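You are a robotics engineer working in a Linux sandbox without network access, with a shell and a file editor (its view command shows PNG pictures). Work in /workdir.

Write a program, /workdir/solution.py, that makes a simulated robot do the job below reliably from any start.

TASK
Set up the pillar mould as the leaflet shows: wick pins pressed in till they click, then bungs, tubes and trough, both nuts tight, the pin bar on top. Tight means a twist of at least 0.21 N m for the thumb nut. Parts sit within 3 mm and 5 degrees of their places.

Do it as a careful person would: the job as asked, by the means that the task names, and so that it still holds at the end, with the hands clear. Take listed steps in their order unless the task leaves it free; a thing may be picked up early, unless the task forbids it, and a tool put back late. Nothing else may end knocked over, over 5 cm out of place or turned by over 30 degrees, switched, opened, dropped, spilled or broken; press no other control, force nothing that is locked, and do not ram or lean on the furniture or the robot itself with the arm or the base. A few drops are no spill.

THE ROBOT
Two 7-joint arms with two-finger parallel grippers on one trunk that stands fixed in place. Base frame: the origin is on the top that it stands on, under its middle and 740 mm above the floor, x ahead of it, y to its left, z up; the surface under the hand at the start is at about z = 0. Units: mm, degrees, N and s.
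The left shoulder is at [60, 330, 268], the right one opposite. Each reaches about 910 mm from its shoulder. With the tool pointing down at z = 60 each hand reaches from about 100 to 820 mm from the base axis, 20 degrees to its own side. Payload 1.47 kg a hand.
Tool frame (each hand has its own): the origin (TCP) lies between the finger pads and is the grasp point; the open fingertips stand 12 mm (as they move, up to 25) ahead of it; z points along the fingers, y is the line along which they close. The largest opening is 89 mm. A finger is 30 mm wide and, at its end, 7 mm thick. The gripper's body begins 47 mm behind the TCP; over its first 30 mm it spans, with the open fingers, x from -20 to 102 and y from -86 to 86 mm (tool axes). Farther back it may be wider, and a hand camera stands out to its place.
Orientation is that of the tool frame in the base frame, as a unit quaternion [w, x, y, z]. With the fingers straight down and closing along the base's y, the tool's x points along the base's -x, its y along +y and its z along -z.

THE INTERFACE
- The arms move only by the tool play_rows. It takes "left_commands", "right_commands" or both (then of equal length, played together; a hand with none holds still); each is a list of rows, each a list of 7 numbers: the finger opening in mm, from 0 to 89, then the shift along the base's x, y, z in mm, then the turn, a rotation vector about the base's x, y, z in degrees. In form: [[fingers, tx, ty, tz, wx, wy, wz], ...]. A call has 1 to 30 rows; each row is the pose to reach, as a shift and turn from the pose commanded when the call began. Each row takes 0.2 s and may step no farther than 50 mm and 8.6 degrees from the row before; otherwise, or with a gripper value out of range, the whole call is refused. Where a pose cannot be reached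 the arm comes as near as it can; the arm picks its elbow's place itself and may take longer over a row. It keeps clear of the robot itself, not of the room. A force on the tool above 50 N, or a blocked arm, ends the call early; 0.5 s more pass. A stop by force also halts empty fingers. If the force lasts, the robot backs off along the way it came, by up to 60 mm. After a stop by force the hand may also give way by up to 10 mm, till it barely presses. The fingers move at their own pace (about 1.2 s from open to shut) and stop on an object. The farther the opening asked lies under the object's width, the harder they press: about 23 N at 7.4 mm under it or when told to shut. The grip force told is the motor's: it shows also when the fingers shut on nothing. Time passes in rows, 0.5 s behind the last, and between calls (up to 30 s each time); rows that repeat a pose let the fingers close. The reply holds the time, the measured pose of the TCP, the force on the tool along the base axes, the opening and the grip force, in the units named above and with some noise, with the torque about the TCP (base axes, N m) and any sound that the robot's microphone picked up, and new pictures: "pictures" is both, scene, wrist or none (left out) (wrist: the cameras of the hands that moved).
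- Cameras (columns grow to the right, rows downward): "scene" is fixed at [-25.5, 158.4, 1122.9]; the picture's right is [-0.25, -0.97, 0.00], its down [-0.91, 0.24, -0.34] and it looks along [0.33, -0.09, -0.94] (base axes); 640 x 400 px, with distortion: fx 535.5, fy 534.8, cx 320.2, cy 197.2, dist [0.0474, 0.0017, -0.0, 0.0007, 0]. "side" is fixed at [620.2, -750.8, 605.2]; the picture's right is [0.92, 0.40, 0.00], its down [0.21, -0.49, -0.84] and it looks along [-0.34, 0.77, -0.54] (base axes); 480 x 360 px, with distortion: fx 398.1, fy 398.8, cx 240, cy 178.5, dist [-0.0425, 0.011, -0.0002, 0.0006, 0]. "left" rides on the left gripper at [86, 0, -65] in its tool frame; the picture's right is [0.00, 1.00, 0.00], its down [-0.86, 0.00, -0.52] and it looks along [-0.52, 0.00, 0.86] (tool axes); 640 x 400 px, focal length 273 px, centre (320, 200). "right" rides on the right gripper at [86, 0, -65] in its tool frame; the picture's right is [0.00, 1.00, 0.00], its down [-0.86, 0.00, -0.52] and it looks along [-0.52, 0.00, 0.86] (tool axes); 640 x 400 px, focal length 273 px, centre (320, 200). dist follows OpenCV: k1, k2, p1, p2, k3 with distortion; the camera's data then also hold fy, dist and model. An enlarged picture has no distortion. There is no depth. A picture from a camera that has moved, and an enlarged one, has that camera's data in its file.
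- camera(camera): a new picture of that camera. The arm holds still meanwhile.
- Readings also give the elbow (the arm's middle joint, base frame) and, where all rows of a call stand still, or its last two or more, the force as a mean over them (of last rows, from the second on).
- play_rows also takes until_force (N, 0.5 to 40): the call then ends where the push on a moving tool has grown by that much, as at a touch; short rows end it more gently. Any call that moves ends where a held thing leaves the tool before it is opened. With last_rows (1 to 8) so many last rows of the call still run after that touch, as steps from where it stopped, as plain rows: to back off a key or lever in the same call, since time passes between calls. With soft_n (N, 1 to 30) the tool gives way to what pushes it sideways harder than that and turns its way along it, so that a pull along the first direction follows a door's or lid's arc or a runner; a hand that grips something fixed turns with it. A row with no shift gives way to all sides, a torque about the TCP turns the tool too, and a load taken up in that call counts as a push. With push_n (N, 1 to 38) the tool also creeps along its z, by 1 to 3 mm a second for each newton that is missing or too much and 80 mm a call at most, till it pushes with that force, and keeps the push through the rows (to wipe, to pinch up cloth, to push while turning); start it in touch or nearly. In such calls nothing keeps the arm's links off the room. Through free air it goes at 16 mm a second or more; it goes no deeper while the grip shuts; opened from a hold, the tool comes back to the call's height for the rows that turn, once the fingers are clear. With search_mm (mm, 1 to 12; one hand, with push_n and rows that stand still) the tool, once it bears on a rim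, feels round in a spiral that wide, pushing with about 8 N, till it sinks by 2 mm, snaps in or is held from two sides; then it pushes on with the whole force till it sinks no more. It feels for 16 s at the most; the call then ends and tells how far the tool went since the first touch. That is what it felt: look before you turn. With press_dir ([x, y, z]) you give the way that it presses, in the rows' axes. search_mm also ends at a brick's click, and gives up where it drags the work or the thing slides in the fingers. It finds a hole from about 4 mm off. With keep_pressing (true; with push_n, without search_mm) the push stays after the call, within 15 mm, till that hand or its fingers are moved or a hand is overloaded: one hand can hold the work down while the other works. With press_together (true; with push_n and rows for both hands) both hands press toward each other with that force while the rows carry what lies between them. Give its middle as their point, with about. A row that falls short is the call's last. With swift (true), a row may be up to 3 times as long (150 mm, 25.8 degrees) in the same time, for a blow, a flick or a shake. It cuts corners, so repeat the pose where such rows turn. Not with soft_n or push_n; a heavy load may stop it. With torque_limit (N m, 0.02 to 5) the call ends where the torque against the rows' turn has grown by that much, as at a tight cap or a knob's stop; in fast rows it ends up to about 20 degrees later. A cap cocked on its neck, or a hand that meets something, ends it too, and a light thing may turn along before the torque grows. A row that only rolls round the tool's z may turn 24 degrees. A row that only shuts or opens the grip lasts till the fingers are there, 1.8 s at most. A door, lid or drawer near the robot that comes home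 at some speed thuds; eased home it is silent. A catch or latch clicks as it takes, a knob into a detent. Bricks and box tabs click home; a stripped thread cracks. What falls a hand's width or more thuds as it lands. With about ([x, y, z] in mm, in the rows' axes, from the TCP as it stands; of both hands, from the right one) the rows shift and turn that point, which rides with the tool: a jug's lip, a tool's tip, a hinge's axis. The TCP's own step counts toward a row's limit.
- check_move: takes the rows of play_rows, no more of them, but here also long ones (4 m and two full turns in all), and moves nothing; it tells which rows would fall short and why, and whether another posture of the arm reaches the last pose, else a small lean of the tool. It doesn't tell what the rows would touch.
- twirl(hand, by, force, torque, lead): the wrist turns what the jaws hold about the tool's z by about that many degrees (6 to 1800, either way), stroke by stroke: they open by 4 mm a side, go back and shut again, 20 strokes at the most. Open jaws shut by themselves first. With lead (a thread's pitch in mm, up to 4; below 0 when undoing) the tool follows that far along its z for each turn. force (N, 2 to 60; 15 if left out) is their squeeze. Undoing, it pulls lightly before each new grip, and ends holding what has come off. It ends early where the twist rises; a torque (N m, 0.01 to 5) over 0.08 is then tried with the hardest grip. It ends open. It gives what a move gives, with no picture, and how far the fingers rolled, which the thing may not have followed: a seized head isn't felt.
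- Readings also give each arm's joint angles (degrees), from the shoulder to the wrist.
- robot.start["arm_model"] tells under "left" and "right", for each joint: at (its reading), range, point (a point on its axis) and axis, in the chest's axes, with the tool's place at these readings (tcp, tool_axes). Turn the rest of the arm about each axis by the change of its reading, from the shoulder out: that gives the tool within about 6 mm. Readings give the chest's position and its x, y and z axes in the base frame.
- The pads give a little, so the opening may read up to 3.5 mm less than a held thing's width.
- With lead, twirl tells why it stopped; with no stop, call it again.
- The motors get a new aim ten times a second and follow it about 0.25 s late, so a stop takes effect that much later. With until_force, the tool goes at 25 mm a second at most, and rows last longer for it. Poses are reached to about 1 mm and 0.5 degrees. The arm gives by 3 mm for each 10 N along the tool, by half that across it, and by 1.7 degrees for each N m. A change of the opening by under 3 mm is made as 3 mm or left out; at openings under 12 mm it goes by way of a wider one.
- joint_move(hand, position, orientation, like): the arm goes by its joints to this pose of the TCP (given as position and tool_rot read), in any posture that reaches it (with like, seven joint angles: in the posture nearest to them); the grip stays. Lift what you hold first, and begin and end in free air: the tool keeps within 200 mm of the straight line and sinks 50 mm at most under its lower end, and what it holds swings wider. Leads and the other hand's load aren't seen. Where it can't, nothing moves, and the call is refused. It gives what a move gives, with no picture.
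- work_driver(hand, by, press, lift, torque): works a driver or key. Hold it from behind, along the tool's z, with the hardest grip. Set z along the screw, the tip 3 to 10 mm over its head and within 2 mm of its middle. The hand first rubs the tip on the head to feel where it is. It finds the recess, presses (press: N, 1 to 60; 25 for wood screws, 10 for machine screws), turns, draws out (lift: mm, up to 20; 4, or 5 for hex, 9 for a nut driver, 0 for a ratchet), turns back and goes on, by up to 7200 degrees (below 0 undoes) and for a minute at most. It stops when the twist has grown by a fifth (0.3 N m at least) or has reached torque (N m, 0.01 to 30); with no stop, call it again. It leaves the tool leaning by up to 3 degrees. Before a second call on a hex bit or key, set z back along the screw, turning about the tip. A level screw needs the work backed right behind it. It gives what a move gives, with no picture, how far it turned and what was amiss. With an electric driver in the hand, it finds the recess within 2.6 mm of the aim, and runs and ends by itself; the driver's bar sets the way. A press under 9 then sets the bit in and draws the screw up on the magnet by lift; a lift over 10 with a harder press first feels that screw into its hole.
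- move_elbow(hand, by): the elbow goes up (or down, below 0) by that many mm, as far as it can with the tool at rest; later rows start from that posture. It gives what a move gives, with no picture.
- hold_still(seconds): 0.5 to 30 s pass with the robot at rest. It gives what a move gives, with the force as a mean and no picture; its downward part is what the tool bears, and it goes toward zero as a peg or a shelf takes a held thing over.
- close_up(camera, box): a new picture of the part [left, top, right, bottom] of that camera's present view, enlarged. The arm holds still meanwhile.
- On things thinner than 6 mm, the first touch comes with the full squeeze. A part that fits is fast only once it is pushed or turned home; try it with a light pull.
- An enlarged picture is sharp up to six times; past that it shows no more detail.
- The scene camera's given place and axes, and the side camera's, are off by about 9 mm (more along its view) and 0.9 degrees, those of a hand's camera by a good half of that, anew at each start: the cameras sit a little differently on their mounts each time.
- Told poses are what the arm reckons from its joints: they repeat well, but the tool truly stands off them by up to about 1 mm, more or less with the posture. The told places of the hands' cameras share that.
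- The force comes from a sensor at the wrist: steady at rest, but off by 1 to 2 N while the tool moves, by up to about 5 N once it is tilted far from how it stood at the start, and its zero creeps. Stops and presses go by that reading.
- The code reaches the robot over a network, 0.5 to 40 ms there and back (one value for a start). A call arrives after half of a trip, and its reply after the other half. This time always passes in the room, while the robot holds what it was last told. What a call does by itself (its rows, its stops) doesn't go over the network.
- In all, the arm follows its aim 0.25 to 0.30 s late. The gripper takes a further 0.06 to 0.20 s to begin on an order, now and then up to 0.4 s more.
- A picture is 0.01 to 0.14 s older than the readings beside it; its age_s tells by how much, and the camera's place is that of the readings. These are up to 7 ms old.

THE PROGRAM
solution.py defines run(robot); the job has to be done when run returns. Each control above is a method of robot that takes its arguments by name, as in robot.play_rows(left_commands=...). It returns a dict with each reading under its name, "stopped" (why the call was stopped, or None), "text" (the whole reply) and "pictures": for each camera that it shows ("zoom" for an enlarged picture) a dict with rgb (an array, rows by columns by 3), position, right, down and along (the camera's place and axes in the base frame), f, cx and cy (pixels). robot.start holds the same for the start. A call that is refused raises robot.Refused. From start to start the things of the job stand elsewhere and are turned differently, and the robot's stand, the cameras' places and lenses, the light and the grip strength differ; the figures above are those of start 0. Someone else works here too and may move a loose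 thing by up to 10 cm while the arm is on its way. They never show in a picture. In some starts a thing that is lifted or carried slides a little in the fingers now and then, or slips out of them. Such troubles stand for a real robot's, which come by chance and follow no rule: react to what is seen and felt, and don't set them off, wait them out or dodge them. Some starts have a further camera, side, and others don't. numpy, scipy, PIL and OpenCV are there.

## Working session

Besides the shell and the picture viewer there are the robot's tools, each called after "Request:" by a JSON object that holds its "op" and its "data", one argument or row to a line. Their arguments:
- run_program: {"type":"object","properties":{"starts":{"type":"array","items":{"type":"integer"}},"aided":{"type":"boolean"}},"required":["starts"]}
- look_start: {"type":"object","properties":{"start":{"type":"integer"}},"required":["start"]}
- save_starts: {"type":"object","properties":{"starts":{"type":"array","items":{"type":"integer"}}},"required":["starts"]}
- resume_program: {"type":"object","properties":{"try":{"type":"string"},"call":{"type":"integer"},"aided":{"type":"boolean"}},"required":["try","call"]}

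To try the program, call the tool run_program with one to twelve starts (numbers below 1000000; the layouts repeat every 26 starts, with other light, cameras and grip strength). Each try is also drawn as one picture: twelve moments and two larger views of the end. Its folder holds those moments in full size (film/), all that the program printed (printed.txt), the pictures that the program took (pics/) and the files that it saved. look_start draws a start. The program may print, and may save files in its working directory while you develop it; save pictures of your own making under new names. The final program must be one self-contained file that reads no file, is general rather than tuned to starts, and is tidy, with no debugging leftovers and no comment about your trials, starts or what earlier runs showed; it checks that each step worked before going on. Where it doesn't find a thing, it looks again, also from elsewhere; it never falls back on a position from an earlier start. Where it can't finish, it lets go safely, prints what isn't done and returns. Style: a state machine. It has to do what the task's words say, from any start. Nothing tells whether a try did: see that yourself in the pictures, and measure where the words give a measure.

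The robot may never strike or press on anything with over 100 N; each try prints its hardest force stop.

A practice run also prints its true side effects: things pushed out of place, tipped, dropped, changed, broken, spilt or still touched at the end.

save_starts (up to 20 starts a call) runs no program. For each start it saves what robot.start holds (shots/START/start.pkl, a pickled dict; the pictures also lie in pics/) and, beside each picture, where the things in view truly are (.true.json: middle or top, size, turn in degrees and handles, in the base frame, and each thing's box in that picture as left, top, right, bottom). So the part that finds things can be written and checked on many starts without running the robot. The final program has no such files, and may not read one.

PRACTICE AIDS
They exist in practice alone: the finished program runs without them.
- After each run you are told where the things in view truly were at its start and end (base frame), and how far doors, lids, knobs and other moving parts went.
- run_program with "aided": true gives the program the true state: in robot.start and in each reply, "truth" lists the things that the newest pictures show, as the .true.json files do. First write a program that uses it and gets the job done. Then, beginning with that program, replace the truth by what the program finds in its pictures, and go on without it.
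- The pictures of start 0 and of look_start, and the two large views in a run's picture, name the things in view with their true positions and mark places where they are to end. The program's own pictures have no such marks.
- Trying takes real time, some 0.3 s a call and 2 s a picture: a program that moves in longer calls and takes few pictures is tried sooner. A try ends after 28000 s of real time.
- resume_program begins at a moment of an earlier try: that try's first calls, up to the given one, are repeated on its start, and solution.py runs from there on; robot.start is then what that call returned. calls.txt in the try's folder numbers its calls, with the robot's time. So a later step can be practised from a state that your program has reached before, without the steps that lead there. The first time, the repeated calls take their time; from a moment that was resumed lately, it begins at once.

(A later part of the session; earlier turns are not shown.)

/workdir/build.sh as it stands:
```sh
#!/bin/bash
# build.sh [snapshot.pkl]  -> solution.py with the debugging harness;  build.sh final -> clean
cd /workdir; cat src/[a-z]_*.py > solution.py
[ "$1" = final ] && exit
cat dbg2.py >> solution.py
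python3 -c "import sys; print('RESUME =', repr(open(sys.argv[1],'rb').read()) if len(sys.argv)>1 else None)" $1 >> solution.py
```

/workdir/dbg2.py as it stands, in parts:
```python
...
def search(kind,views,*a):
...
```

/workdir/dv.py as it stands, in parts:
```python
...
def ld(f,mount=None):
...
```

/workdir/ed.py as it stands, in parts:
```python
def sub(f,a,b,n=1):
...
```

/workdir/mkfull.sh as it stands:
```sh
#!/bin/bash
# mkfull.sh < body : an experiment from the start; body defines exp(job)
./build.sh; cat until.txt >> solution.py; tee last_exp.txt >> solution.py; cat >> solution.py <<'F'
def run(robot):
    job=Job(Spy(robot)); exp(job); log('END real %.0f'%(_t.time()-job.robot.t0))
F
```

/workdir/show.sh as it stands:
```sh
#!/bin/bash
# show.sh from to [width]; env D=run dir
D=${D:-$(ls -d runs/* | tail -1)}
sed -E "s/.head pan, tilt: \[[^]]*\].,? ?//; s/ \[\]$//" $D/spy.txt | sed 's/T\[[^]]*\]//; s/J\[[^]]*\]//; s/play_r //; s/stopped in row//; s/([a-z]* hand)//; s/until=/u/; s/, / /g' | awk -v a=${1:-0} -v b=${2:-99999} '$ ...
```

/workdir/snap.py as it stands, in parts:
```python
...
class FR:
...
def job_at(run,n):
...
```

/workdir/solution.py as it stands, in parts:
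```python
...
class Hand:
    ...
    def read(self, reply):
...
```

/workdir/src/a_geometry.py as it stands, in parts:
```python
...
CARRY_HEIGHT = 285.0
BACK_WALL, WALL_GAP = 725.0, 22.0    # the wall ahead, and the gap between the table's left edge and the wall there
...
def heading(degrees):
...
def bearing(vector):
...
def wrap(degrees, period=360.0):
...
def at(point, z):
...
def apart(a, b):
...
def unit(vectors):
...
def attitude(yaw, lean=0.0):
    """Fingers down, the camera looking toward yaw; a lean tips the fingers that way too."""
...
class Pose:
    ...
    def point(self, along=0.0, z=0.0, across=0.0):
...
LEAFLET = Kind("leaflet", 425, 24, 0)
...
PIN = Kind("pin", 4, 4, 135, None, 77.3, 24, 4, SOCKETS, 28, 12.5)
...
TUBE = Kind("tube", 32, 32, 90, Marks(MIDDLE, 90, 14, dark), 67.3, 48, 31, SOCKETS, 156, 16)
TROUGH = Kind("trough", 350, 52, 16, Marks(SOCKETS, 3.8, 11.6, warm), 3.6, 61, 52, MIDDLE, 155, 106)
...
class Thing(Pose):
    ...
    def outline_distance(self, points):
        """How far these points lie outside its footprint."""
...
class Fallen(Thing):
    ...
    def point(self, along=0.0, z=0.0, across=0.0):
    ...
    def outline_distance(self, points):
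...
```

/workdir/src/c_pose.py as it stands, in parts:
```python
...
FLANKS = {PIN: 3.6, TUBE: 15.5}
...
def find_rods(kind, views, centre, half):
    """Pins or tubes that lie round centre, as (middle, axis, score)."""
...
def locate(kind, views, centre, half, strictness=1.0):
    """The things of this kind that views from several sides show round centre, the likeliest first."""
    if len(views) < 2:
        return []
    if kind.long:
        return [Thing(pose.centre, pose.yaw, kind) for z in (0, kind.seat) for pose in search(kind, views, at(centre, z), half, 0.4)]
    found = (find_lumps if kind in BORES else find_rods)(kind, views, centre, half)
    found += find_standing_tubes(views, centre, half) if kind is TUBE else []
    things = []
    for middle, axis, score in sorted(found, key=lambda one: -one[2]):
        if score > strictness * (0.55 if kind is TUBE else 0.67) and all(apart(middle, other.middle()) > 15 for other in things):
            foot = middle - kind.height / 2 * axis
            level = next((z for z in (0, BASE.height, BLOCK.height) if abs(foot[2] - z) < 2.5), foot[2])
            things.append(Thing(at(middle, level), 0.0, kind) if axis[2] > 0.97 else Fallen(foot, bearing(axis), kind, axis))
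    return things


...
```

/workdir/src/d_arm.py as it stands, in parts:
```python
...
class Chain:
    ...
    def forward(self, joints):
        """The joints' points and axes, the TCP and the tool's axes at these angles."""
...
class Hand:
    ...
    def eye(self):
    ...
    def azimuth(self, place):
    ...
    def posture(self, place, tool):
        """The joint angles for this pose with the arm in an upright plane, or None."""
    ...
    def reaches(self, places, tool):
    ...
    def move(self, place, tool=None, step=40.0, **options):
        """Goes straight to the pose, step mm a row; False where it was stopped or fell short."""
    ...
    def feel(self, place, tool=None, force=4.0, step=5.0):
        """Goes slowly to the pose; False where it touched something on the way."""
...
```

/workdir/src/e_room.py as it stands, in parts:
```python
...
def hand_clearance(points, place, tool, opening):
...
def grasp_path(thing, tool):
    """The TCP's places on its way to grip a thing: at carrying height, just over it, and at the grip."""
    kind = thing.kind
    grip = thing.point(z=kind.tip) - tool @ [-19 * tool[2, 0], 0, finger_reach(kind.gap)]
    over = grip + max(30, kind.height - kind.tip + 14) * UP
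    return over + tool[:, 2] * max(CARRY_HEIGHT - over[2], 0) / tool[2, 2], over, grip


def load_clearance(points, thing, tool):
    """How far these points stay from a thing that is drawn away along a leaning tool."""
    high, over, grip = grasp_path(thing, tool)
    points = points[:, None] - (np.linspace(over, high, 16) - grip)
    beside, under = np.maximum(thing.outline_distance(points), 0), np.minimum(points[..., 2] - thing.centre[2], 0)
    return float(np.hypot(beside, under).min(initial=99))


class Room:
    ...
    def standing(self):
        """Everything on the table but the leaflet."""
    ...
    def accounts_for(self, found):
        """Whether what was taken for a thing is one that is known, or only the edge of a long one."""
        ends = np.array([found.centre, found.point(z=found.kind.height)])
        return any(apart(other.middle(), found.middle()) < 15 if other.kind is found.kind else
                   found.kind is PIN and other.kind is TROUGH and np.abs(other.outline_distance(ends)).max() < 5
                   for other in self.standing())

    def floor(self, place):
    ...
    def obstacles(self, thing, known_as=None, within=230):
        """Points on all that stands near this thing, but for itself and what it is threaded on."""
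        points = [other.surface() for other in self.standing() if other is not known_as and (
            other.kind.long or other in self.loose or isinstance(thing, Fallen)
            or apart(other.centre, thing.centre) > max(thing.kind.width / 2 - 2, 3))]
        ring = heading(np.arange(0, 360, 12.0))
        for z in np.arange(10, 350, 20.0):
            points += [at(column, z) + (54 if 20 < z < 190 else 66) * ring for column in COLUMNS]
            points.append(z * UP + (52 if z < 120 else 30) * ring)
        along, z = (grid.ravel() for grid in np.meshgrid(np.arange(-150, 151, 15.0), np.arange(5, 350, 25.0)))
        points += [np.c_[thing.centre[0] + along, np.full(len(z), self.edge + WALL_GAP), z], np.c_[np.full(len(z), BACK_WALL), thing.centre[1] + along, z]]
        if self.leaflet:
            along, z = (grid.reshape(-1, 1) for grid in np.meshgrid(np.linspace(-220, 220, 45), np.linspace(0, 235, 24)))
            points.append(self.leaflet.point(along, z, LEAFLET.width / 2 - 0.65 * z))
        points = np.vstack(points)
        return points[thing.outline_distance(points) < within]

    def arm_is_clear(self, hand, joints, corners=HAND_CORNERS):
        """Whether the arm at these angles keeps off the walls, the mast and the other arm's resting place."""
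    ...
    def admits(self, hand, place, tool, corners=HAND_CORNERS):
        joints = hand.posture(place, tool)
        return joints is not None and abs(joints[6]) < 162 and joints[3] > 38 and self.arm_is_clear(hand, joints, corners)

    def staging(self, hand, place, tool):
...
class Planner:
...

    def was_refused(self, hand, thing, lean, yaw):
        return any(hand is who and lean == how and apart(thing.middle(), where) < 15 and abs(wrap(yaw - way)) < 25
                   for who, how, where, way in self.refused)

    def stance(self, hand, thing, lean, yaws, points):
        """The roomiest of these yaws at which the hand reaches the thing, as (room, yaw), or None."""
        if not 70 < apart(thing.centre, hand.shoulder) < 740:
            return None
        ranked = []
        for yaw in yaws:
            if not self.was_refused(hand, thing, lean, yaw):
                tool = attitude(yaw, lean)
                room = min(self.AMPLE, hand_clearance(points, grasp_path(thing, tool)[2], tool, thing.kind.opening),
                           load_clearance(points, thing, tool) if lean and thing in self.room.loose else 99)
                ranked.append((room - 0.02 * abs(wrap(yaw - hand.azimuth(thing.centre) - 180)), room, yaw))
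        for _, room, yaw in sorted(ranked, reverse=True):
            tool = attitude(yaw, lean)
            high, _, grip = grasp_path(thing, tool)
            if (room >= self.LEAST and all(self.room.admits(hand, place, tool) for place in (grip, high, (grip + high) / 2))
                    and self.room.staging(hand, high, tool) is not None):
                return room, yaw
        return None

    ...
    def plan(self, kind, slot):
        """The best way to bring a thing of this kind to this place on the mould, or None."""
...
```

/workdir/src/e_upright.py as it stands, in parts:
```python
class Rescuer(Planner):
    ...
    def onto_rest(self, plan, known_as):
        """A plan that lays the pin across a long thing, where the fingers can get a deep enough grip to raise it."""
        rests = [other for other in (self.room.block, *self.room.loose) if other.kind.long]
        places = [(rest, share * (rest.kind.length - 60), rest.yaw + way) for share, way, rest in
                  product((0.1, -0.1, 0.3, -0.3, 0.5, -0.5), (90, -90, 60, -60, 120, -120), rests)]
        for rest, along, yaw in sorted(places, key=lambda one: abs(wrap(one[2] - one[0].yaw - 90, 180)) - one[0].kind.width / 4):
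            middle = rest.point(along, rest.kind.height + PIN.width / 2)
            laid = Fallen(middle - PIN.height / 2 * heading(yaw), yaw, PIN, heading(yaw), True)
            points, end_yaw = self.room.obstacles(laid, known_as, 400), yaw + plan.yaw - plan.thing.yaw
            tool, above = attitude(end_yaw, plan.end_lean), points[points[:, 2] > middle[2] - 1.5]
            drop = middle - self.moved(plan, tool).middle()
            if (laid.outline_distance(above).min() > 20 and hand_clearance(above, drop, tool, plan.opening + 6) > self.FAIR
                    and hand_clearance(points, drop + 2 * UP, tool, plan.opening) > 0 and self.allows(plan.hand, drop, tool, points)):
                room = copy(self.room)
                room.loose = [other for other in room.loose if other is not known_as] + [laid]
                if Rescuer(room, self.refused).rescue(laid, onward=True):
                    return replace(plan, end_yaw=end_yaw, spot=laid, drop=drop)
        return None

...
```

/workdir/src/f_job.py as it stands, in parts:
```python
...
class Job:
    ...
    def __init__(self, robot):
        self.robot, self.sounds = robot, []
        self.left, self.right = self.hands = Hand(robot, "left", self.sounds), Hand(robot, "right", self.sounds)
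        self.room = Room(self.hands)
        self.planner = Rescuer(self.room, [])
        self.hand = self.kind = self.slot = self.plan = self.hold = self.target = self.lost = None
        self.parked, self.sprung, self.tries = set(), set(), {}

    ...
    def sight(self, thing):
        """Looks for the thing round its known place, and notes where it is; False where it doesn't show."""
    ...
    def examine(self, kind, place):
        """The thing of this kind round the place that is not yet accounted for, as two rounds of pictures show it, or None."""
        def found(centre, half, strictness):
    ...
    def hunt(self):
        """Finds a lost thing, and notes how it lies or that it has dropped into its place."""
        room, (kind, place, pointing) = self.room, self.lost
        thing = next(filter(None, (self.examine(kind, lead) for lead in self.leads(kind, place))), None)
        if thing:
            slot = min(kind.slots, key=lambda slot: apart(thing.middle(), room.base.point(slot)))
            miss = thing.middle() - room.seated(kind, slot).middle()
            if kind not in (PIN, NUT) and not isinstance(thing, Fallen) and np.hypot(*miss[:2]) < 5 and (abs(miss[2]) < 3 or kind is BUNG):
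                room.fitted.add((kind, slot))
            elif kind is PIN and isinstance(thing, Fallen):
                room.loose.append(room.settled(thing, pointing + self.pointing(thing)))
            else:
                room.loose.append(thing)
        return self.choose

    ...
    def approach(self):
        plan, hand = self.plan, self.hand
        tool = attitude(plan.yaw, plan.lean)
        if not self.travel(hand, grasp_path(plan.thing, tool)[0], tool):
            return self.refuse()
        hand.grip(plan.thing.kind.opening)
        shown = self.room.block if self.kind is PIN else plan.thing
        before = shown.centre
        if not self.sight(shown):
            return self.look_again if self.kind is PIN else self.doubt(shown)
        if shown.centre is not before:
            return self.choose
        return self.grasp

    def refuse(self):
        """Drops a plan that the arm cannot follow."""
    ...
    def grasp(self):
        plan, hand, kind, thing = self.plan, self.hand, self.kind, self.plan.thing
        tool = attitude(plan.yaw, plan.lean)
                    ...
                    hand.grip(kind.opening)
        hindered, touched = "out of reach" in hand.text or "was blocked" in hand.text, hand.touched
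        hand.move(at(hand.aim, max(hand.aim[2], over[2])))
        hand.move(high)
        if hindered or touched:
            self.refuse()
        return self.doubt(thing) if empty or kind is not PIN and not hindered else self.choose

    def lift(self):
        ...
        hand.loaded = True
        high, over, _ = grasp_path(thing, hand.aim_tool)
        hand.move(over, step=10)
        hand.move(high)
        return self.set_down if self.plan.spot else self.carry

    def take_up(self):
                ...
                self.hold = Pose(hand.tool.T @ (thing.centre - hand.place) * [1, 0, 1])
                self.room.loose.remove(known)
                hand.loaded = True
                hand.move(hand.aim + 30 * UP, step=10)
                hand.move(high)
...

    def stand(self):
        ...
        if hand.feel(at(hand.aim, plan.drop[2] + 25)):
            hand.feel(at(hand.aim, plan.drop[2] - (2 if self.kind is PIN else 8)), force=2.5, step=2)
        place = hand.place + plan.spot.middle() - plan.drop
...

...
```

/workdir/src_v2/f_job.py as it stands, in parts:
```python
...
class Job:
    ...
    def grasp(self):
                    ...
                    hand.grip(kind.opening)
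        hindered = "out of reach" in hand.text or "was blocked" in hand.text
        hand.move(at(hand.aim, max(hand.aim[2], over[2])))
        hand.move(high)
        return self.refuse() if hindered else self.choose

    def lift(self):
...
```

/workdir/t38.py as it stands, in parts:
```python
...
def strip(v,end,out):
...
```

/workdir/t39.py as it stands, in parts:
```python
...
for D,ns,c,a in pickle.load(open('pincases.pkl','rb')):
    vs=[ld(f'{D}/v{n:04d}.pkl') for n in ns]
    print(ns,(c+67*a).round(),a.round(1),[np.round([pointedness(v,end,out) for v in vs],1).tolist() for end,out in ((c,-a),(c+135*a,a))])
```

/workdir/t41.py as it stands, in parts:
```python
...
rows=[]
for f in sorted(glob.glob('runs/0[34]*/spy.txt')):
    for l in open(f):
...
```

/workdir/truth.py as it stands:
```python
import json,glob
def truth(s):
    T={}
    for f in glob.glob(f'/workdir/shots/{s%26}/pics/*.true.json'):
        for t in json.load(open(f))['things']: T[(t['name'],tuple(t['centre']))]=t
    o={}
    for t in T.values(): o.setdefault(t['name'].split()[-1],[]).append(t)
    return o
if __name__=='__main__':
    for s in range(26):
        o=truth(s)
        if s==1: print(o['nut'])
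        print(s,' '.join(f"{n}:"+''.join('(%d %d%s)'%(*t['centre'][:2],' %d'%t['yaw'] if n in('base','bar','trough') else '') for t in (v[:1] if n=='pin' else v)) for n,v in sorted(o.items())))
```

View /workdir/m.png

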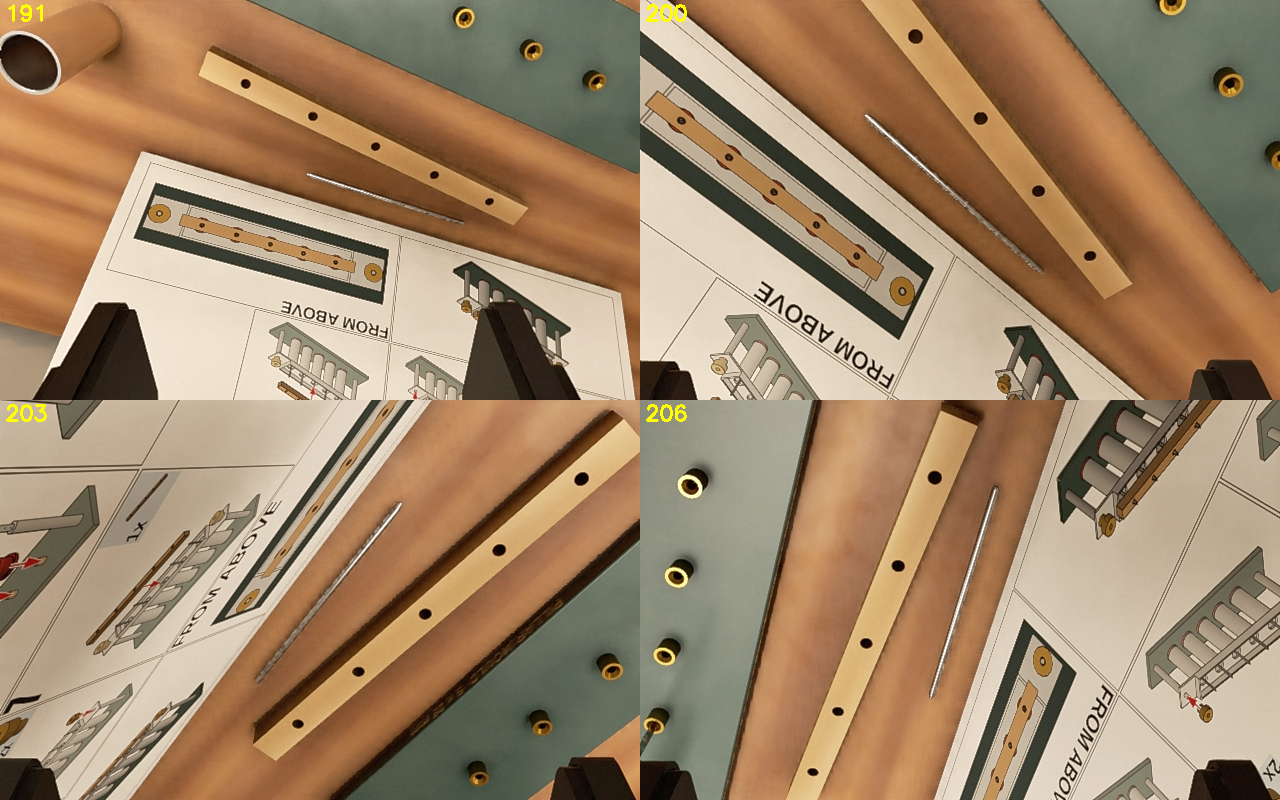

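```bash
cd /workdir && D=runs/049_start70 ./show.sh 342 396 190 | grep -v -E "hold_s|joint_|NOTE pt" | head -50; ls runs/049_start70/v03[6-9]*; python3 - <<'E'
from snap import *
J,R,P=job_at('049_start70',342); print(R.leaflet.centre,R.leaflet.yaw,[(t.kind.name,t.centre.round(),round(t.yaw)) for t in R.standing() if t.kind.long])
E
python3 vv.py 049_start70 378 382 385 388 391 394 c=2 s=1
```

```text
   # > hunt -> choose
   # PLAN pin 100.0 left (472.4 300.3 2 -88.3) lean 8 yaw -88 328 room 2.3 spot (115.0 -9.2 18 327.7) real 697 Rescue end 8
   # > choose -> take_up
343 l t679.9 [443.0 338.3 284.6] F[0.3 -0.1 -0.1]  g11.6 
347 l u4.0 t690.1 [475.1 223.5 136.0] F[0.0 -0.2 0.5]  g11.6 
348 l u4.0 t694.1 [474.9 223.5 51.6] F[0.4 0.0 0.2]  g11.6 
349 l u3 t697.7 [475.0 223.3 27.0] F[0.3 0.0 0.6]  g11.6  [' 14 : TOUCH']
350 l t698.4 [475.1 223.3 27.0] F[-1.4 0.1 5.0]  g11.6 
351 l t699.8 [475.5 223.3 26.5] F[-0.8 -0.2 4.7]  g4.0 
352 l t701.2 [474.8 223.4 55.3] F[0.2 -0.1 -0.1]  g4.0 
353 l t702.9 [473.9 223.2 284.0] F[0.1 0.1 0.4]  g4.0 
   # > take_up -> stand
356 l u4.0 t715.8 [180.2 -50.3 136.1] F[0.5 0.0 0.0]  g4.0 
357 l u4.0 t719.2 [180.3 -50.2 67.5] F[0.5 0.3 0.3]  g4.0 
358 l u2.5 t722.5 [180.0 -50.4 40.8] F[0.6 -0.3 -0.1]  g4.0 
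359 l t723.9 [180.0 -50.5 40.8] F[0.6 -0.4 0.0]  g17.9 
360 l t725.5 [179.8 -50.5 80.5] F[0.6 -0.3 -0.2]  g17.9 
361 l t727.2 [179.7 -49.9 285.5] F[0.6 0.2 0.2]  g17.9 
   # > stand -> hunt
366 r t737.4 [206.7 -149.5 284.2] F[-0.6 -0.3 -0.3]  g88.8 
368 r t738.4 [245.0 -103.0 284.9] F[-0.1 -0.4 -0.9]  g88.8 
   #  locate pin [367 371 374] 171,-45,6/90 150,46,12/91
377 r t763.4 [205.7 -149.2 284.4] F[-0.4 -1.0 -0.2]  g88.8 
379 r t764.4 [243.8 -102.5 285.1] F[-0.1 -0.7 -0.7]  g88.8 
   # NOTE locate pin [378 382 385] NONE
   # NOTE locate pin [388 391 394] NONE
runs/049_start70/v0367.pkl
runs/049_start70/v0371.pkl
runs/049_start70/v0374.pkl
runs/049_start70/v0378.pkl
runs/049_start70/v0382.pkl
runs/049_start70/v0385.pkl
runs/049_start70/v0388.pkl
runs/049_start70/v0391.pkl
runs/049_start70/v0394.pkl
[507.66 257.62   0.  ] 92.5 [('base', array([333., 217.,   0.]), 88), ('block', array([262., 515.,   0.]), 87), ('bar', array([432., 200.,   0.]), 85), ('trough', array([178., 100.,   0.]), 268)]
```

View /workdir/m.png

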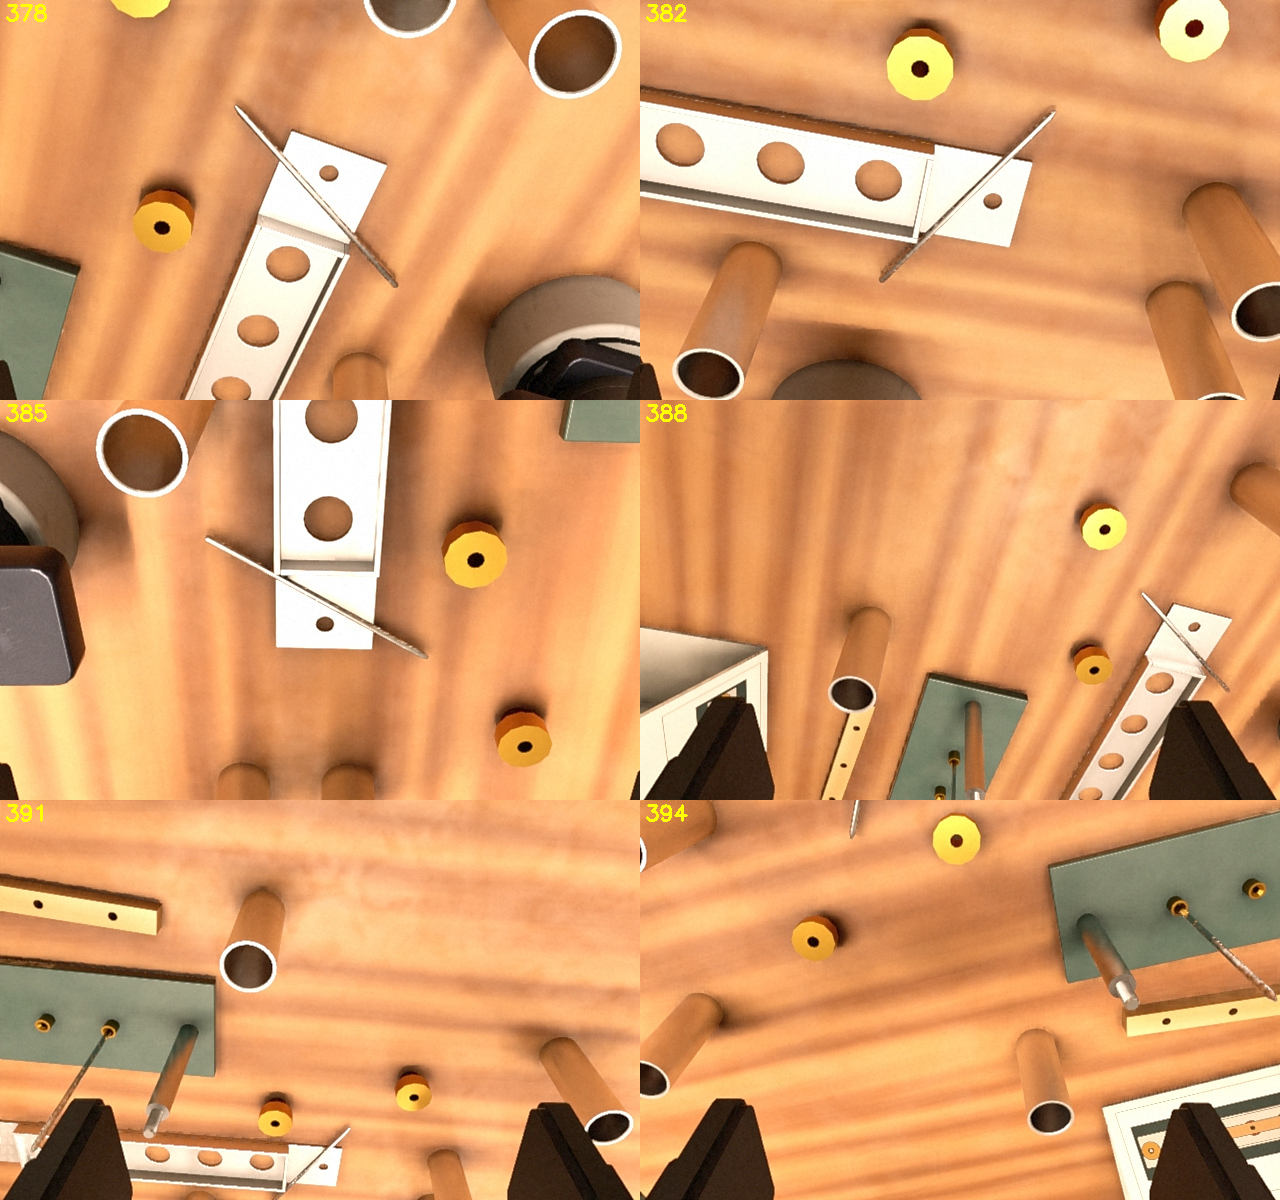

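```bash
cd /workdir && cat dv.py | head -30; cat > t43.py <<'E'
from snap import *
import re
def centre_of(vs):
    A=np.zeros((3,3)); b=np.zeros(3)
    for v in vs:
        d=unit(np.r_[(np.array([320,200])-v.centre)/v.f,1]@v.axes); M=np.eye(3)-np.outer(d,d); A+=M; b+=M@v.place
    return np.linalg.solve(A,b)
run=sys.argv[1]; lo,hi=int(sys.argv[2]),int(sys.argv[3]); D=glob.glob('runs/'+run+'*')[0]
for l in open(D+'/spy.txt'):
    m=re.search(r'locate pin \[(.*?)\](.*)',l)
    if m:
        ns=[int(x) for x in m[1].replace(',',' ').split()]
        if not lo<=ns[0]<=hi: continue
        vs=[ld(f'{D}/v{n:04d}.pkl') for n in ns]; c=centre_of(vs); half=45 if vs[0].f>520 else 130
        f=sorted(find_rods(PIN,vs,c,half),key=lambda o:-o[2]); o=[]
        for mid,ax,sc in f:
            if all(apart(mid,x[0])>15 for x in o): o.append((mid,ax,sc))
        print(ns,half,c.round()[:2],' '.join('%.0f,%.0f,%.0f/%.0f:%.2f'%(*a,bearing(b)%180,s) for a,b,s in o[:4]),'|',m[2][:40].strip(),flush=True)
E
(timeout 400 python3 t43.py 049_start70 140 392 > o1.txt &); timeout 400 python3 t43.py 049_start70 393 475 > o2.txt; sleep 20; cat o1.txt o2.txt
```

```text
import pickle,glob,sys,time
for f in sorted(glob.glob('/workdir/src/[a-z]_*.py')): exec(compile(open(f).read(),f,'exec'))
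from truth import truth
np.set_printoptions(precision=2,suppress=True,linewidth=170)
def ld(f,mount=None):
    v=View.__new__(View); v.__dict__=pickle.load(open(f,'rb'))
    if isinstance(v.rgb,bytes): v.rgb=cv2.imdecode(np.frombuffer(v.rgb,'u1'),1)[...,::-1]
    v.rgb=np.ascontiguousarray(v.rgb,'f4')
    if not hasattr(v,'wood'): v.wood=wood_tint(v.rgb)
    if not hasattr(v,'gap'): v.gap=89
    if mount is not None: v.set_mount(mount)
    return v
def tile(ims,out,cols,scale=1):
    h=max(i.shape[0] for i in ims); w=max(i.shape[1] for i in ims); rows=(len(ims)+cols-1)//cols
    M=np.zeros((rows*h,cols*w,3),'u1')
    for k,i in enumerate(ims):
        if i.ndim==2: i=np.dstack([i]*3)
        M[k//cols*h:k//cols*h+i.shape[0],k%cols*w:k%cols*w+i.shape[1]]=np.clip(i,0,255)
    cv2.imwrite(out,cv2.resize(M[...,::-1],None,fx=scale,fy=scale,interpolation=cv2.INTER_AREA if scale<1 else cv2.INTER_CUBIC))
[142, 145, 148] 130 [328. 349.] 315,276,14/80:0.75 158,203,16/90:0.37 161,163,22/80:0.35 504,360,41/72:0.25 | 315,276,14/90
[151, 154, 157] 45 [315. 276.] 316,275,16/80:0.77 143,224,14/174:0.49 329,328,15/74:0.44 154,204,11/77:0.27 | 316,275,15/88
[191, 194, 197] 130 [490. 182.] 475,234,3/91:0.87 510,186,30/92:0.66 528,192,60/91:0.59 516,136,15/91:0.59 | 475,234,3/90 510,180,29/90 512,130,30/8
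[200, 203, 206] 45 [476. 235.] 475,232,3/91:0.99 510,177,29/92:0.84 518,200,22/91:0.54 508,376,32/85:0.50 | 475,232,3/90 510,189,29/90
[230, 233, 236] 130 [476. 232.] 475,232,2/91:0.95 512,177,29/92:0.76 519,154,16/92:0.57 509,360,29/81:0.52 | 475,232,2/90 515,166,22/100
[239, 242, 245] 45 [475. 232.] 475,234,2/91:1.00 512,180,28/92:0.70 509,373,42/84:0.46 520,106,33/101:0.44 | 475,234,3/90 511,179,30/91
[272, 275, 278] 130 [475. 234.] 476,235,3/91:0.92 513,176,29/92:0.76 507,343,27/81:0.58 521,157,20/91:0.56 | 476,235,3/90 513,175,29/89
[281, 284, 287] 45 [476. 235.] 476,232,3/91:0.98 513,177,29/92:0.83 511,375,32/84:0.50 519,225,33/113:0.32 | 476,232,3/90 513,181,29/89
[400, 403, 406] 130 [267. 119.] 155,158,15/88:0.59 151,39,15/89:0.49 172,-46,7/148:0.33 194,-59,7/147:0.30 | 155,158,15/90
[409, 412, 416] 45 [ 77. 120.] 154,156,13/88:0.55 141,-26,6/147:0.47 -14,32,56/176:0.37 -53,1,10/17:0.37 | NONE
[423, 427, 430] 45 [-19. -44.] -24,-31,49/174:0.39 -7,35,65/178:0.36 -124,-12,52/6:0.36 -161,-8,63/21:0.27 | NONE
[434, 439, 443] 45 [  76. -209.] -25,-37,64/179:0.38 51,7,63/52:0.28 95,-361,11/65:0.25 132,-163,54/154:0.18 | NONE
[446, 449, 452] 130 [ 267. -209.] 92,-391,11/75:0.30 192,-58,5/147:0.29 100,-360,6/79:0.27 126,-173,74/155:0.23 | NONE
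[455, 459, 463] 130 [552. -45.] 535,101,60/93:0.62 521,157,34/90:0.61 519,106,24/86:0.57 521,180,24/87:0.55 | 521,157,34/93 535,97,60/90 519,109,24/9
[468, 471, 474] 45 [520. 156.] 515,131,29/93:0.79 513,180,30/91:0.79 532,259,61/84:0.34 566,265,58/78:0.33 | 513,176,29/90
```

```bash
cd /workdir && sleep 45; tail -7 o1.txt
```

```text
[272, 275, 278] 130 [475. 234.] 476,235,3/91:0.92 513,176,29/92:0.76 507,343,27/81:0.58 521,157,20/91:0.56 | 476,235,3/90 513,175,29/89
[281, 284, 287] 45 [476. 235.] 476,232,3/91:0.98 513,177,29/92:0.83 511,375,32/84:0.50 519,225,33/113:0.32 | 476,232,3/90 513,181,29/89
[315, 318, 321] 130 [476. 300.] 474,233,3/92:0.97 531,195,61/92:0.63 513,366,31/80:0.55 675,439,20/55:0.37 | 474,233,3/90 531,196,60/90
[324, 327, 330] 45 [474. 233.] 474,232,2/92:0.97 514,186,28/92:0.76 529,191,46/92:0.62 512,374,38/83:0.49 | 474,233,2/90 514,188,28/90
[367, 371, 374] 130 [172. -45.] 171,-45,6/147:0.64 150,39,11/89:0.59 152,98,12/87:0.45 -39,36,40/179:0.38 | 171,-45,6/90 150,46,12/91
[378, 382, 385] 45 [170. -44.] 170,-45,6/147:0.67 150,30,13/87:0.52 154,105,15/87:0.35 -23,-23,36/41:0.25 | NONE
[388, 391, 394] 130 [362. -45.] 188,-56,5/147:0.38 152,58,14/86:0.32 152,107,12/94:0.29 343,53,8/153:0.28 | NONE
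```

```bash
cd /workdir && cat ed.py && cp -r src src_v3 && cat > e1.py <<'E'
from ed import *
P='/workdir/src/c_pose.py'; U='/workdir/src/e_upright.py'
sub(P,"(0.55 if kind is TUBE else 0.67)","(0.56 if kind in FLANKS else 0.67)")
sub(E,'''        """Whether what was taken for a thing is one that is known, or only the edge of a long one."""
        ends = np.array([found.centre, found.point(z=found.kind.height)])
        return any(apart(other.middle(), found.middle()) < 15 if other.kind is found.kind else
                   found.kind is PIN and other.kind is TROUGH and np.abs(other.outline_distance(ends)).max() < 5
                   for other in self.standing())
''','''        """Whether what was taken for a thing is one that is known, the trough's edge, or print on the leaflet."""
        ends, middle = np.array([found.centre, found.point(z=found.kind.height)]), found.middle()
        offset = middle - self.leaflet_point(0, middle[2])
        printed = middle[2] > 10 and abs(offset @ heading(self.leaflet.yaw)) < 230 and -20 < offset @ heading(self.leaflet.yaw + 90) < 12
        return printed and not found.kind.long or any(
            apart(other.middle(), middle) < 15 if other.kind is found.kind else
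            found.kind is PIN and other.kind is TROUGH and np.abs(other.outline_distance(ends)).max() < 5 for other in self.standing())

    def leaflet_point(self, along, z):
        """A point on the leaflet's face, which leans back from its lower edge."""
        return self.leaflet.point(along, z, LEAFLET.width / 2 - 0.65 * z)
''')
sub(E,'''        if self.leaflet:
            along, z = (grid.reshape(-1, 1) for grid in np.meshgrid(np.linspace(-220, 220, 45), np.linspace(0, 235, 24)))
            points.append(self.leaflet.point(along, z, LEAFLET.width / 2 - 0.65 * z))
''','''        points.append(self.leaflet_point(*(grid.reshape(-1, 1) for grid in np.meshgrid(np.linspace(-220, 220, 45), np.linspace(0, 235, 24)))))
''')
sub(E,'''        joints = hand.posture(place, tool)
        return joints is not None and abs(joints[6]) < 162 and joints[3] > 38 and self.arm_is_clear(hand, joints, corners)
''','''        """Whether the arm can take this pose, with room for its elbow to swing aside where it is tightly folded."""
        joints = hand.posture(place, tool)
        if joints is None or abs(joints[6]) > 162 or joints[3] < 38 or not self.arm_is_clear(hand, joints, corners):
            return False
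        elbow = hand.chain.forward(joints)[0][3]
        sway = heading(bearing(elbow - hand.shoulder) + np.linspace(-1, 1, 9) * np.interp(joints[3], [168, 176], [0, 40]))
        return (hand.shoulder + apart(elbow, hand.shoulder) * sway)[:, 1].max() + 110 < self.edge + WALL_GAP
''')
sub(E,'''    def was_refused(self, hand, thing, lean, yaw):
        return any(hand is who and lean == how and apart(thing.middle(), where) < 15 and abs(wrap(yaw - way)) < 25
''','''    def was_refused(self, hand, thing, lean, yaw, within=25):
        return any(hand is who and lean == how and apart(thing.middle(), where) < 15 and abs(wrap(yaw - way)) < within
''')
sub(E,'''            if not self.was_refused(hand, thing, lean, yaw):
                tool = attitude(yaw, lean)
                room = min(self.AMPLE, hand_clearance(points, grasp_path(thing, tool)[2], tool, thing.kind.opening),
                           load_clearance(points, thing, tool) if lean and thing in self.room.loose else 99)
                ranked.append((room - 0.02 * abs(wrap(yaw - hand.azimuth(thing.centre) - 180)), room, yaw))
        for _, room, yaw in sorted(ranked, reverse=True):
            tool = attitude(yaw, lean)
            high, _, grip = grasp_path(thing, tool)
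            if (room >= self.LEAST and all(self.room.admits(hand, place, tool) for place in (grip, high, (grip + high) / 2))
''','''            if not self.was_refused(hand, thing, lean, yaw, 10):
                tool = attitude(yaw, lean)
                free = hand_clearance(points, grasp_path(thing, tool)[2], tool, thing.kind.opening)
                room = min(self.AMPLE, free, load_clearance(points, thing, tool) if lean and thing in self.room.loose else 99)
                ranked.append((room + 0.3 * min(free, 19) - 0.02 * abs(wrap(yaw - hand.azimuth(thing.centre) - 180)), room, yaw))
        for _, room, yaw in sorted(ranked, reverse=True):
            tool = attitude(yaw, lean)
            high, over, grip = grasp_path(thing, tool)
            if (room >= self.LEAST and all(self.room.admits(hand, place, tool) for place in (grip, high, over, (over + high) / 2))
''')
sub(U,"share * (rest.kind.length - 60), rest.yaw","share * min(rest.kind.length - 60, 200), rest.yaw")
sub(J,'''        if not self.sight(shown):
''','''        if not self.sight(shown) and shown is not self.found:
''')
sub(J,"self.target = self.lost = None","self.target = self.lost = self.found = None")
sub(J,"        thing = next(filter(None, (self.examine(kind, lead)","        thing = self.found = next(filter(None, (self.examine(kind, lead)")
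sub(J,'''        high, over, grip = grasp_path(thing, tool)
        if not hand.reaches([high, over, grip], tool):
            return self.refuse()
        shown, empty''','''        backs = -np.sign(plan.lean) * np.outer((0, 5, 10), heading(plan.yaw))    # the arm keeps its distance from its own column
        back = next((back for back in backs if hand.reaches(grasp_path(thing, tool) + back, tool)), None)
        if back is None:
            return self.refuse()
        high, over, grip = grasp_path(thing, tool) + back
        shown, empty''')
sub(J,'''                high, over, grip = grasp_path(thing, tool)
                if hand.feel(over, tool) and''','''                high, over, grip = grasp_path(thing, tool) + back
                if hand.feel(over, tool) and''')
sub(J,'''        high, over, _ = grasp_path(thing, hand.aim_tool)
        hand.move(over, step=10)
''','''        high, over, grip = grasp_path(thing, hand.aim_tool)
        hand.move(hand.aim + over - grip, step=10)
''')
sub(J,'''                self.room.loose.remove(known)
                hand.loaded = True
''','''                self.room.loose.remove(known)
                plan.grip, hand.loaded = hand.place, True
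''') if False else None
sub(J,"plan.drop[2] - (2 if self.kind is PIN else 8)), force","plan.drop[2] + (1.5 if self.kind is PIN else -8)), force")
sub(E,"    return over + tool[:, 2] * max(CARRY_HEIGHT - over[2], 0) / tool[2, 2], over, grip","    return np.array([over + tool[:, 2] * max(CARRY_HEIGHT - over[2], 0) / tool[2, 2], over, grip])")
E
python3 e1.py; grep -h -A12 "end 8$\|Rescue end 0$" runs/04[5-8]*/spy.txt | grep -c PLAN;  for d in runs/04[4-8]*; do grep -h -E "PLAN pin.*spot \(.*Rescue|until=2.5|until=3 .*TOUCH" $d/spy.txt | grep -A2 "PLAN" | cut -c1-130; done | head -50
```

```text
def sub(f,a,b,n=1):
    s=open(f).read(); assert a in s,(f,a); open(f,'w').write(s.replace(a,b) if n==0 else s.replace(a,b,n))
def cut(f,a,b,new):
    s=open(f).read(); i=s.index(a); j=s.index(b,i) if b else len(s); open(f,'w').write(s[:i]+new+s[j:])
A,B,C,D,E,J=['/workdir/src/'+x for x in ('a_geometry.py','b_view.py','c_find.py','d_arm.py','e_room.py','f_job.py')]
6
   # PLAN pin -100.0 left (279.0 51.2 2 70.2) lean -15 yaw 70 5 room 6.9 spot (62.2 -44.0 18 5.0) real 1057 Rescue end -15
559 play_r l until=3 t1723.4 [316.9, 156.0, 28.5] F[-0.1, 0.2, 0.7] T[-0.05, 0.03, 0.01] g17.9 J[33, -3, -2, 161, 38, 24, -114] ['
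   # PLAN pin -100.0 left (276.6 260.1 2 -73.4) lean 8 yaw 107 192 room 7.8 spot (108.9 -21.5 18 12.5) real 342 Rescue end 8
188 play_r l until=3 t953.4 [285.5, 231.4, 26.7] F[0.7, 0.5, 0.3] T[-0.06, 0.11, 0.02] g18.1 J[26, -12, 0, 169, -12, 29, -37] ['st
199 play_r l until=2.5 t978.6 [138.6, -15.4, 42.2] F[0.9, 0.3, 0.1] T[-0.03, 0.13, -0.01] g3.6 J[69, 1, 6, 152, 17, 28, 72] ['stop
--
   # PLAN pin -100.0 left (372.2 199.4 14 62.5) lean 0 yaw 63 12 room 9.5 spot (96.4 35.1 18 12.5) real 600 Rescue end 0
330 play_r l until=3 t1234.5 [403.7, 258.4, 36.9] F[0.4, 0.4, -0.2] T[-0.04, 0.03, -0.01] g18.1 J[13, 1, -1, 154, 0, 25, -106] ['s
339 play_r l until=2.5 t1256.6 [162.1, 49.3, 40.1] F[0.5, 0.0, -0.1] T[0.0, 0.03, 0.0] g4.0 J[68, -9, 2, 164, 0, 24, -98] ['stoppe
--
   # PLAN pin -100.0 left (359.6 244.3 14 105.4) lean -15 yaw 285 192 room 7.6 spot (108.9 -21.5 18 12.5) real 752 Rescue end -15
415 play_r l until=3 t1411.4 [329.6, 352.7, 39.8] F[0.8, 0.1, -0.3] T[-0.03, 0.07, 0.03] g18.1 J[-2, -10, 4, 165, -25, 33, 129] ['
424 play_r l until=2.5 t1433.9 [218.0, 2.6, 42.8] F[0.3, 0.4, 0.2] T[-0.06, 0.01, -0.01] g4.0 J[65, 2, 4, 151, -33, 28, 110] ['sto
   # PLAN pin -100.0 left (240.9 5.5 18 -168.5) lean 0 yaw -168 12 room 10.0 spot (108.9 -21.5 18 12.5) real 869 Rescue end 0
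482 play_r l until=2.5 t1560.0 [174.5, -7.2, 38.6] F[0.7, 0.2, -0.1] T[-0.04, 0.08, -0.02] g4.0 J[69, 2, 3, 152, 0, 26, -96] ['sto
   # PLAN pin -100.0 left (110.4 -22.8 18 12.9) lean 0 yaw 13 12 room 10.0 spot (108.9 -21.5 18 12.5) real 983 Rescue end 0
538 play_r l until=2.5 t1682.4 [176.1, -7.6, 39.2] F[1.2, 0.7, -0.2] T[-0.12, 0.16, 0.01] g4.0 J[68, 1, 3, 153, 0, 26, -96] ['stop
602 play_r l until=3 t1797.8 [373.5, 185.6, 144.3] F[1.6, 0.6, -0.9] T[-0.14, 0.32, -0.01] g4.0 J[7, 21, 0, 112, 24, 97, -159] ['s
```

```bash
cd /workdir && cat > e2.py <<'E'
from ed import *
sub(J,"(1.5 if self.kind is PIN else -8)","(0.5 if self.kind is PIN else -8)")
sub(J,'''        hindered, touched = "out of reach" in hand.text or "was blocked" in hand.text, hand.touched
        hand.move(at(hand.aim, max(hand.aim[2], over[2])))
        hand.move(high)
        if hindered or touched:
            self.refuse()
''','''        hindered = "out of reach" in hand.text or "was blocked" in hand.text
        hand.move(at(hand.aim, max(hand.aim[2], over[2])))
        hand.move(high)
        self.refuse()
''')
E
python3 e2.py; (timeout 560 python3 t7.py $(seq 0 12) > o1.txt 2>&1 &); timeout 560 python3 t7.py $(seq 13 25) > o2.txt 2>&1; sleep 15; cat o1.txt o2.txt
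```

```text
0 pi: l l-15 l-15 l-15 l-15|bu: l l l l l-30/10>145 l|tu: l r r r r-15>105 r|tr: l|nu:|ba: l 8s
1 pi: r r r-15 l-30 l-30|bu: r r l l l|tu: r r r r-15>93 r r-15>75 r|tr: r|nu: r r|ba: r 11s
2 pi: BARl>13 l l l l l|bu: l l l l l+15>107 l|tu: l l l r r|tr: l|nu:|ba: l 6s
3 pi: l l l l l|bu: l l l l+30>139 l l-15>52 l|tu: BARl/3>106 l l l r r|tr: l-15|nu:|ba: l 8s
4 pi: r-15/10 l-30 l-30 r-30 l-30|bu: r l l l l+30>126 l|tu: r r r r-15>57 r r-15>71 r|tr: r|nu:|ba: r 13s
5 pi: l l l l l|bu: l l l l l-15>88 l|tu: l l r r r|tr: l|nu:|ba: l 4s
6 pi: BARl>20 l l l l l|bu: l l l l-30>147 l l-30>129 l|tu: l l l r l|tr: l/10|nu:|ba: l 4s
7 pi: r r r l-15 l-15|bu: r l l l-30>91 r l-15>36 l|tu: r r r r r-15>87 r|tr: r|nu:|ba: r/9 6s
8 pi: BARl>23 l+15 l+15 l+15 l+15/10 l+15|bu: l l l l l+30/8>247 l|tu: r r r r r-15>96 r|tr: l|nu:|ba: l 11s
9 pi: l l l l l|bu: l l l l-15>68 l l-15>131 l|tu: l r r r r|tr: l|nu:|ba: l 7s
10 pi: l l l l l-15|bu: l l l l+15>109 l l+30>148 l|tu: l r r r r-15>91 r|tr: l|nu:|ba: r 11s
11 pi: TROUGHl/7>10 l l l l l|bu: l l l l+30>189 l l+40>211 l|tu: r r r r r-15>108 r|tr: l|nu:|ba: l/7 9s
12 pi: l l l-15 l-15 l-15|bu: l l l l l+15>72 l|tu: r r r r r+15>130 r|tr: r/9|nu:|ba: r/9 7s
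13 pi: TROUGHl/7>17 l l l l l|bu: l l l l+15>218 l l-15/6>31 l|tu: l l l r r+15>121 r|tr: l|nu:|ba: l 9s
14 pi: l l l l l|bu: l l l l+30>148 l l-30>124 l|tu: TROUGHl/4>15 l r r r r|tr: l|nu:|ba: l 11s
15 pi: r r r-15 l-30/8 l+30|bu: r r l l l-15>84 l|tu: BARr/3>107 r r r r r-15>110 r|tr: r|nu:|ba: r 11s
16 pi: l l l l l-15|bu: l l l+30>281 l l-30>144 l l-15>61 l|tu: l l r r r-30/10>151 l|tr: l/8|nu:|ba: l-15/9 9s
17 pi: BARl>10 l l l l-15 l-15|bu: l l l+30>144 l l+30>146 l l-15>105 l|tu: l l l r r|tr: l|nu:|ba: l 7s
18 pi: TROUGHl-15/8>80 l l l l l|bu: l l l l l-15>106 l|tu: l l r r-15>58 l r-15>89 l|tr: l|nu:|ba: l/8 5s
19 pi: l l l l l-15|bu: r l l r-15>32 r l-30>91 r|tu: r r r r-30/6>157 r r+30>160 r|tr: r|nu:|ba: r 6s
20 pi: BARr>9 l l l l l|bu: l l l l l+30>126 l|tu: r r-15>44 l r-15>74 l r+15>131 r r-15>54 r|tr: l|nu:|ba: r 9s
21 pi: l+15/10 l-15/7 l+15 l+30 l-30/9|bu: l l l l l|tu: r r r r FAIL[array([ 539., -219.])]|tr: l|nu:|ba: r/10 9s
22 pi: r l-15 l-15 l-15 l-15|bu: l l l l-30>210 l l-15>89 l|tu: r r r r r-30>146 r|tr: r|nu:|ba: r 6s
23 pi: l l l l l|bu: l l l l-30>148 l l+30/6>162 l|tu: r r r r-15>69 r r+15>125 r|tr: l|nu:|ba: l 6s
24 pi: l l l l l-15|bu: l l l l l+30>172 l|tu: l l r r r-15>52 l|tr: l-15|nu:|ba: l 6s
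25 pi: l l l l l|bu: l l l-30>177 l l+30>43 l l-30/3>389 l|tu: r r r r-15>89 r r+15>231 r|tr: l|nu:|ba: r 9s
```

```bash
cd /workdir && for d in runs/03[5-9]* runs/04[5-9]*; do echo $(basename $d) $(grep -h "END real" $d/spy.txt | tail -1 | sed 's/.*real//') calls $(grep -c '^[0-9]' $d/spy.txt) pics $(ls $d/v*.pkl 2>/dev/null | wc -l) $(stat -c %y $d/solution.py | cut -c12-16) $(stat -c %y $d/spy.txt | cut -c12-16); done; du -sh runs; df -h . | tail -1
```

```text
035_start30 calls 354 pics 53 22:46 22:58
036_start27 1244 calls 413 pics 110 23:03 23:23
036_start28 363 calls 103 pics 25 23:03 23:09
036_start30 1231 calls 419 pics 103 23:03 23:23
036_start32 calls 510 pics 104 23:03 23:27
036_start37 613 calls 191 pics 53 23:03 23:13
036_start39 1320 calls 466 pics 113 23:03 23:25
036_start41 520 calls 151 pics 30 23:03 23:11
036_start44 1427 calls 525 pics 113 23:03 23:27
037_start55 calls 81 pics 23 23:36 23:39
037_start57 571 calls 309 pics 77 23:36 23:46
037_start58 473 calls 251 pics 64 23:36 23:44
037_start60 541 calls 288 pics 69 23:36 23:45
037_start62 calls 97 pics 27 23:36 23:39
038_start28 1309 calls 548 pics 103 23:51 00:13
038_start30 1768 calls 716 pics 136 23:51 00:21
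038_start32 2588 calls 758 pics 141 23:51 00:34
038_start37 1386 calls 558 pics 107 23:51 00:14
038_start39 199 calls 85 pics 23 23:51 23:54
038_start41 1550 calls 593 pics 109 23:51 00:17
038_start47 5027 calls 1781 pics 383 23:51 01:14
038_start51 1909 calls 741 pics 130 23:51 00:23
039_start53 760 calls 353 pics 86 01:22 01:35
039_start54 787 calls 373 pics 91 01:22 01:36
039_start59 866 calls 412 pics 99 01:22 01:37
039_start62 calls 316 pics 70 01:23 01:34
039_start64 715 calls 342 pics 81 01:22 01:34
039_start66 787 calls 395 pics 96 01:23 01:36
045_start59 1224 calls 633 pics 126 05:21 05:42
046_start54 1205 calls 639 pics 122 05:43 06:09
047_start1 141 calls 89 pics 26 06:16 06:18
047_start2 221 calls 153 pics 38 06:16 06:20
047_start4 156 calls 93 pics 27 06:16 06:19
048_start28 2049 calls 769 pics 141 06:24 06:58
048_start39 1907 calls 734 pics 145 06:24 06:56
048_start47 490 calls 255 pics 52 06:24 06:32
049_start70 2755 calls 1062 pics 289 07:03 07:49
049_start71 1988 calls 1063 pics 203 07:03 07:36
049_start72 3080 calls 1268 pics 228 07:03 07:54
049_start73 2727 calls 1474 pics 299 07:03 07:48
3.4G	runs
/dev/vda        252G  4.9G   77G   6% /
```

```bash
cd /workdir && (echo "SEED=1; CAP=3900; RATES={81:dict(pin=.4,bar=1),85:dict(pin=.4,bar=1,trough=.6),90:dict(pin=.4,bar=1),88:dict(pin=.4,bar=1,trough=.6),92:dict(bar=1),100:dict(bar=1),102:dict(bar=1)}"; cat inject.txt) | ./mkfull.sh; python3 -c "import ast;ast.parse(open('solution.py').read())"
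```

```text
(no output)
```

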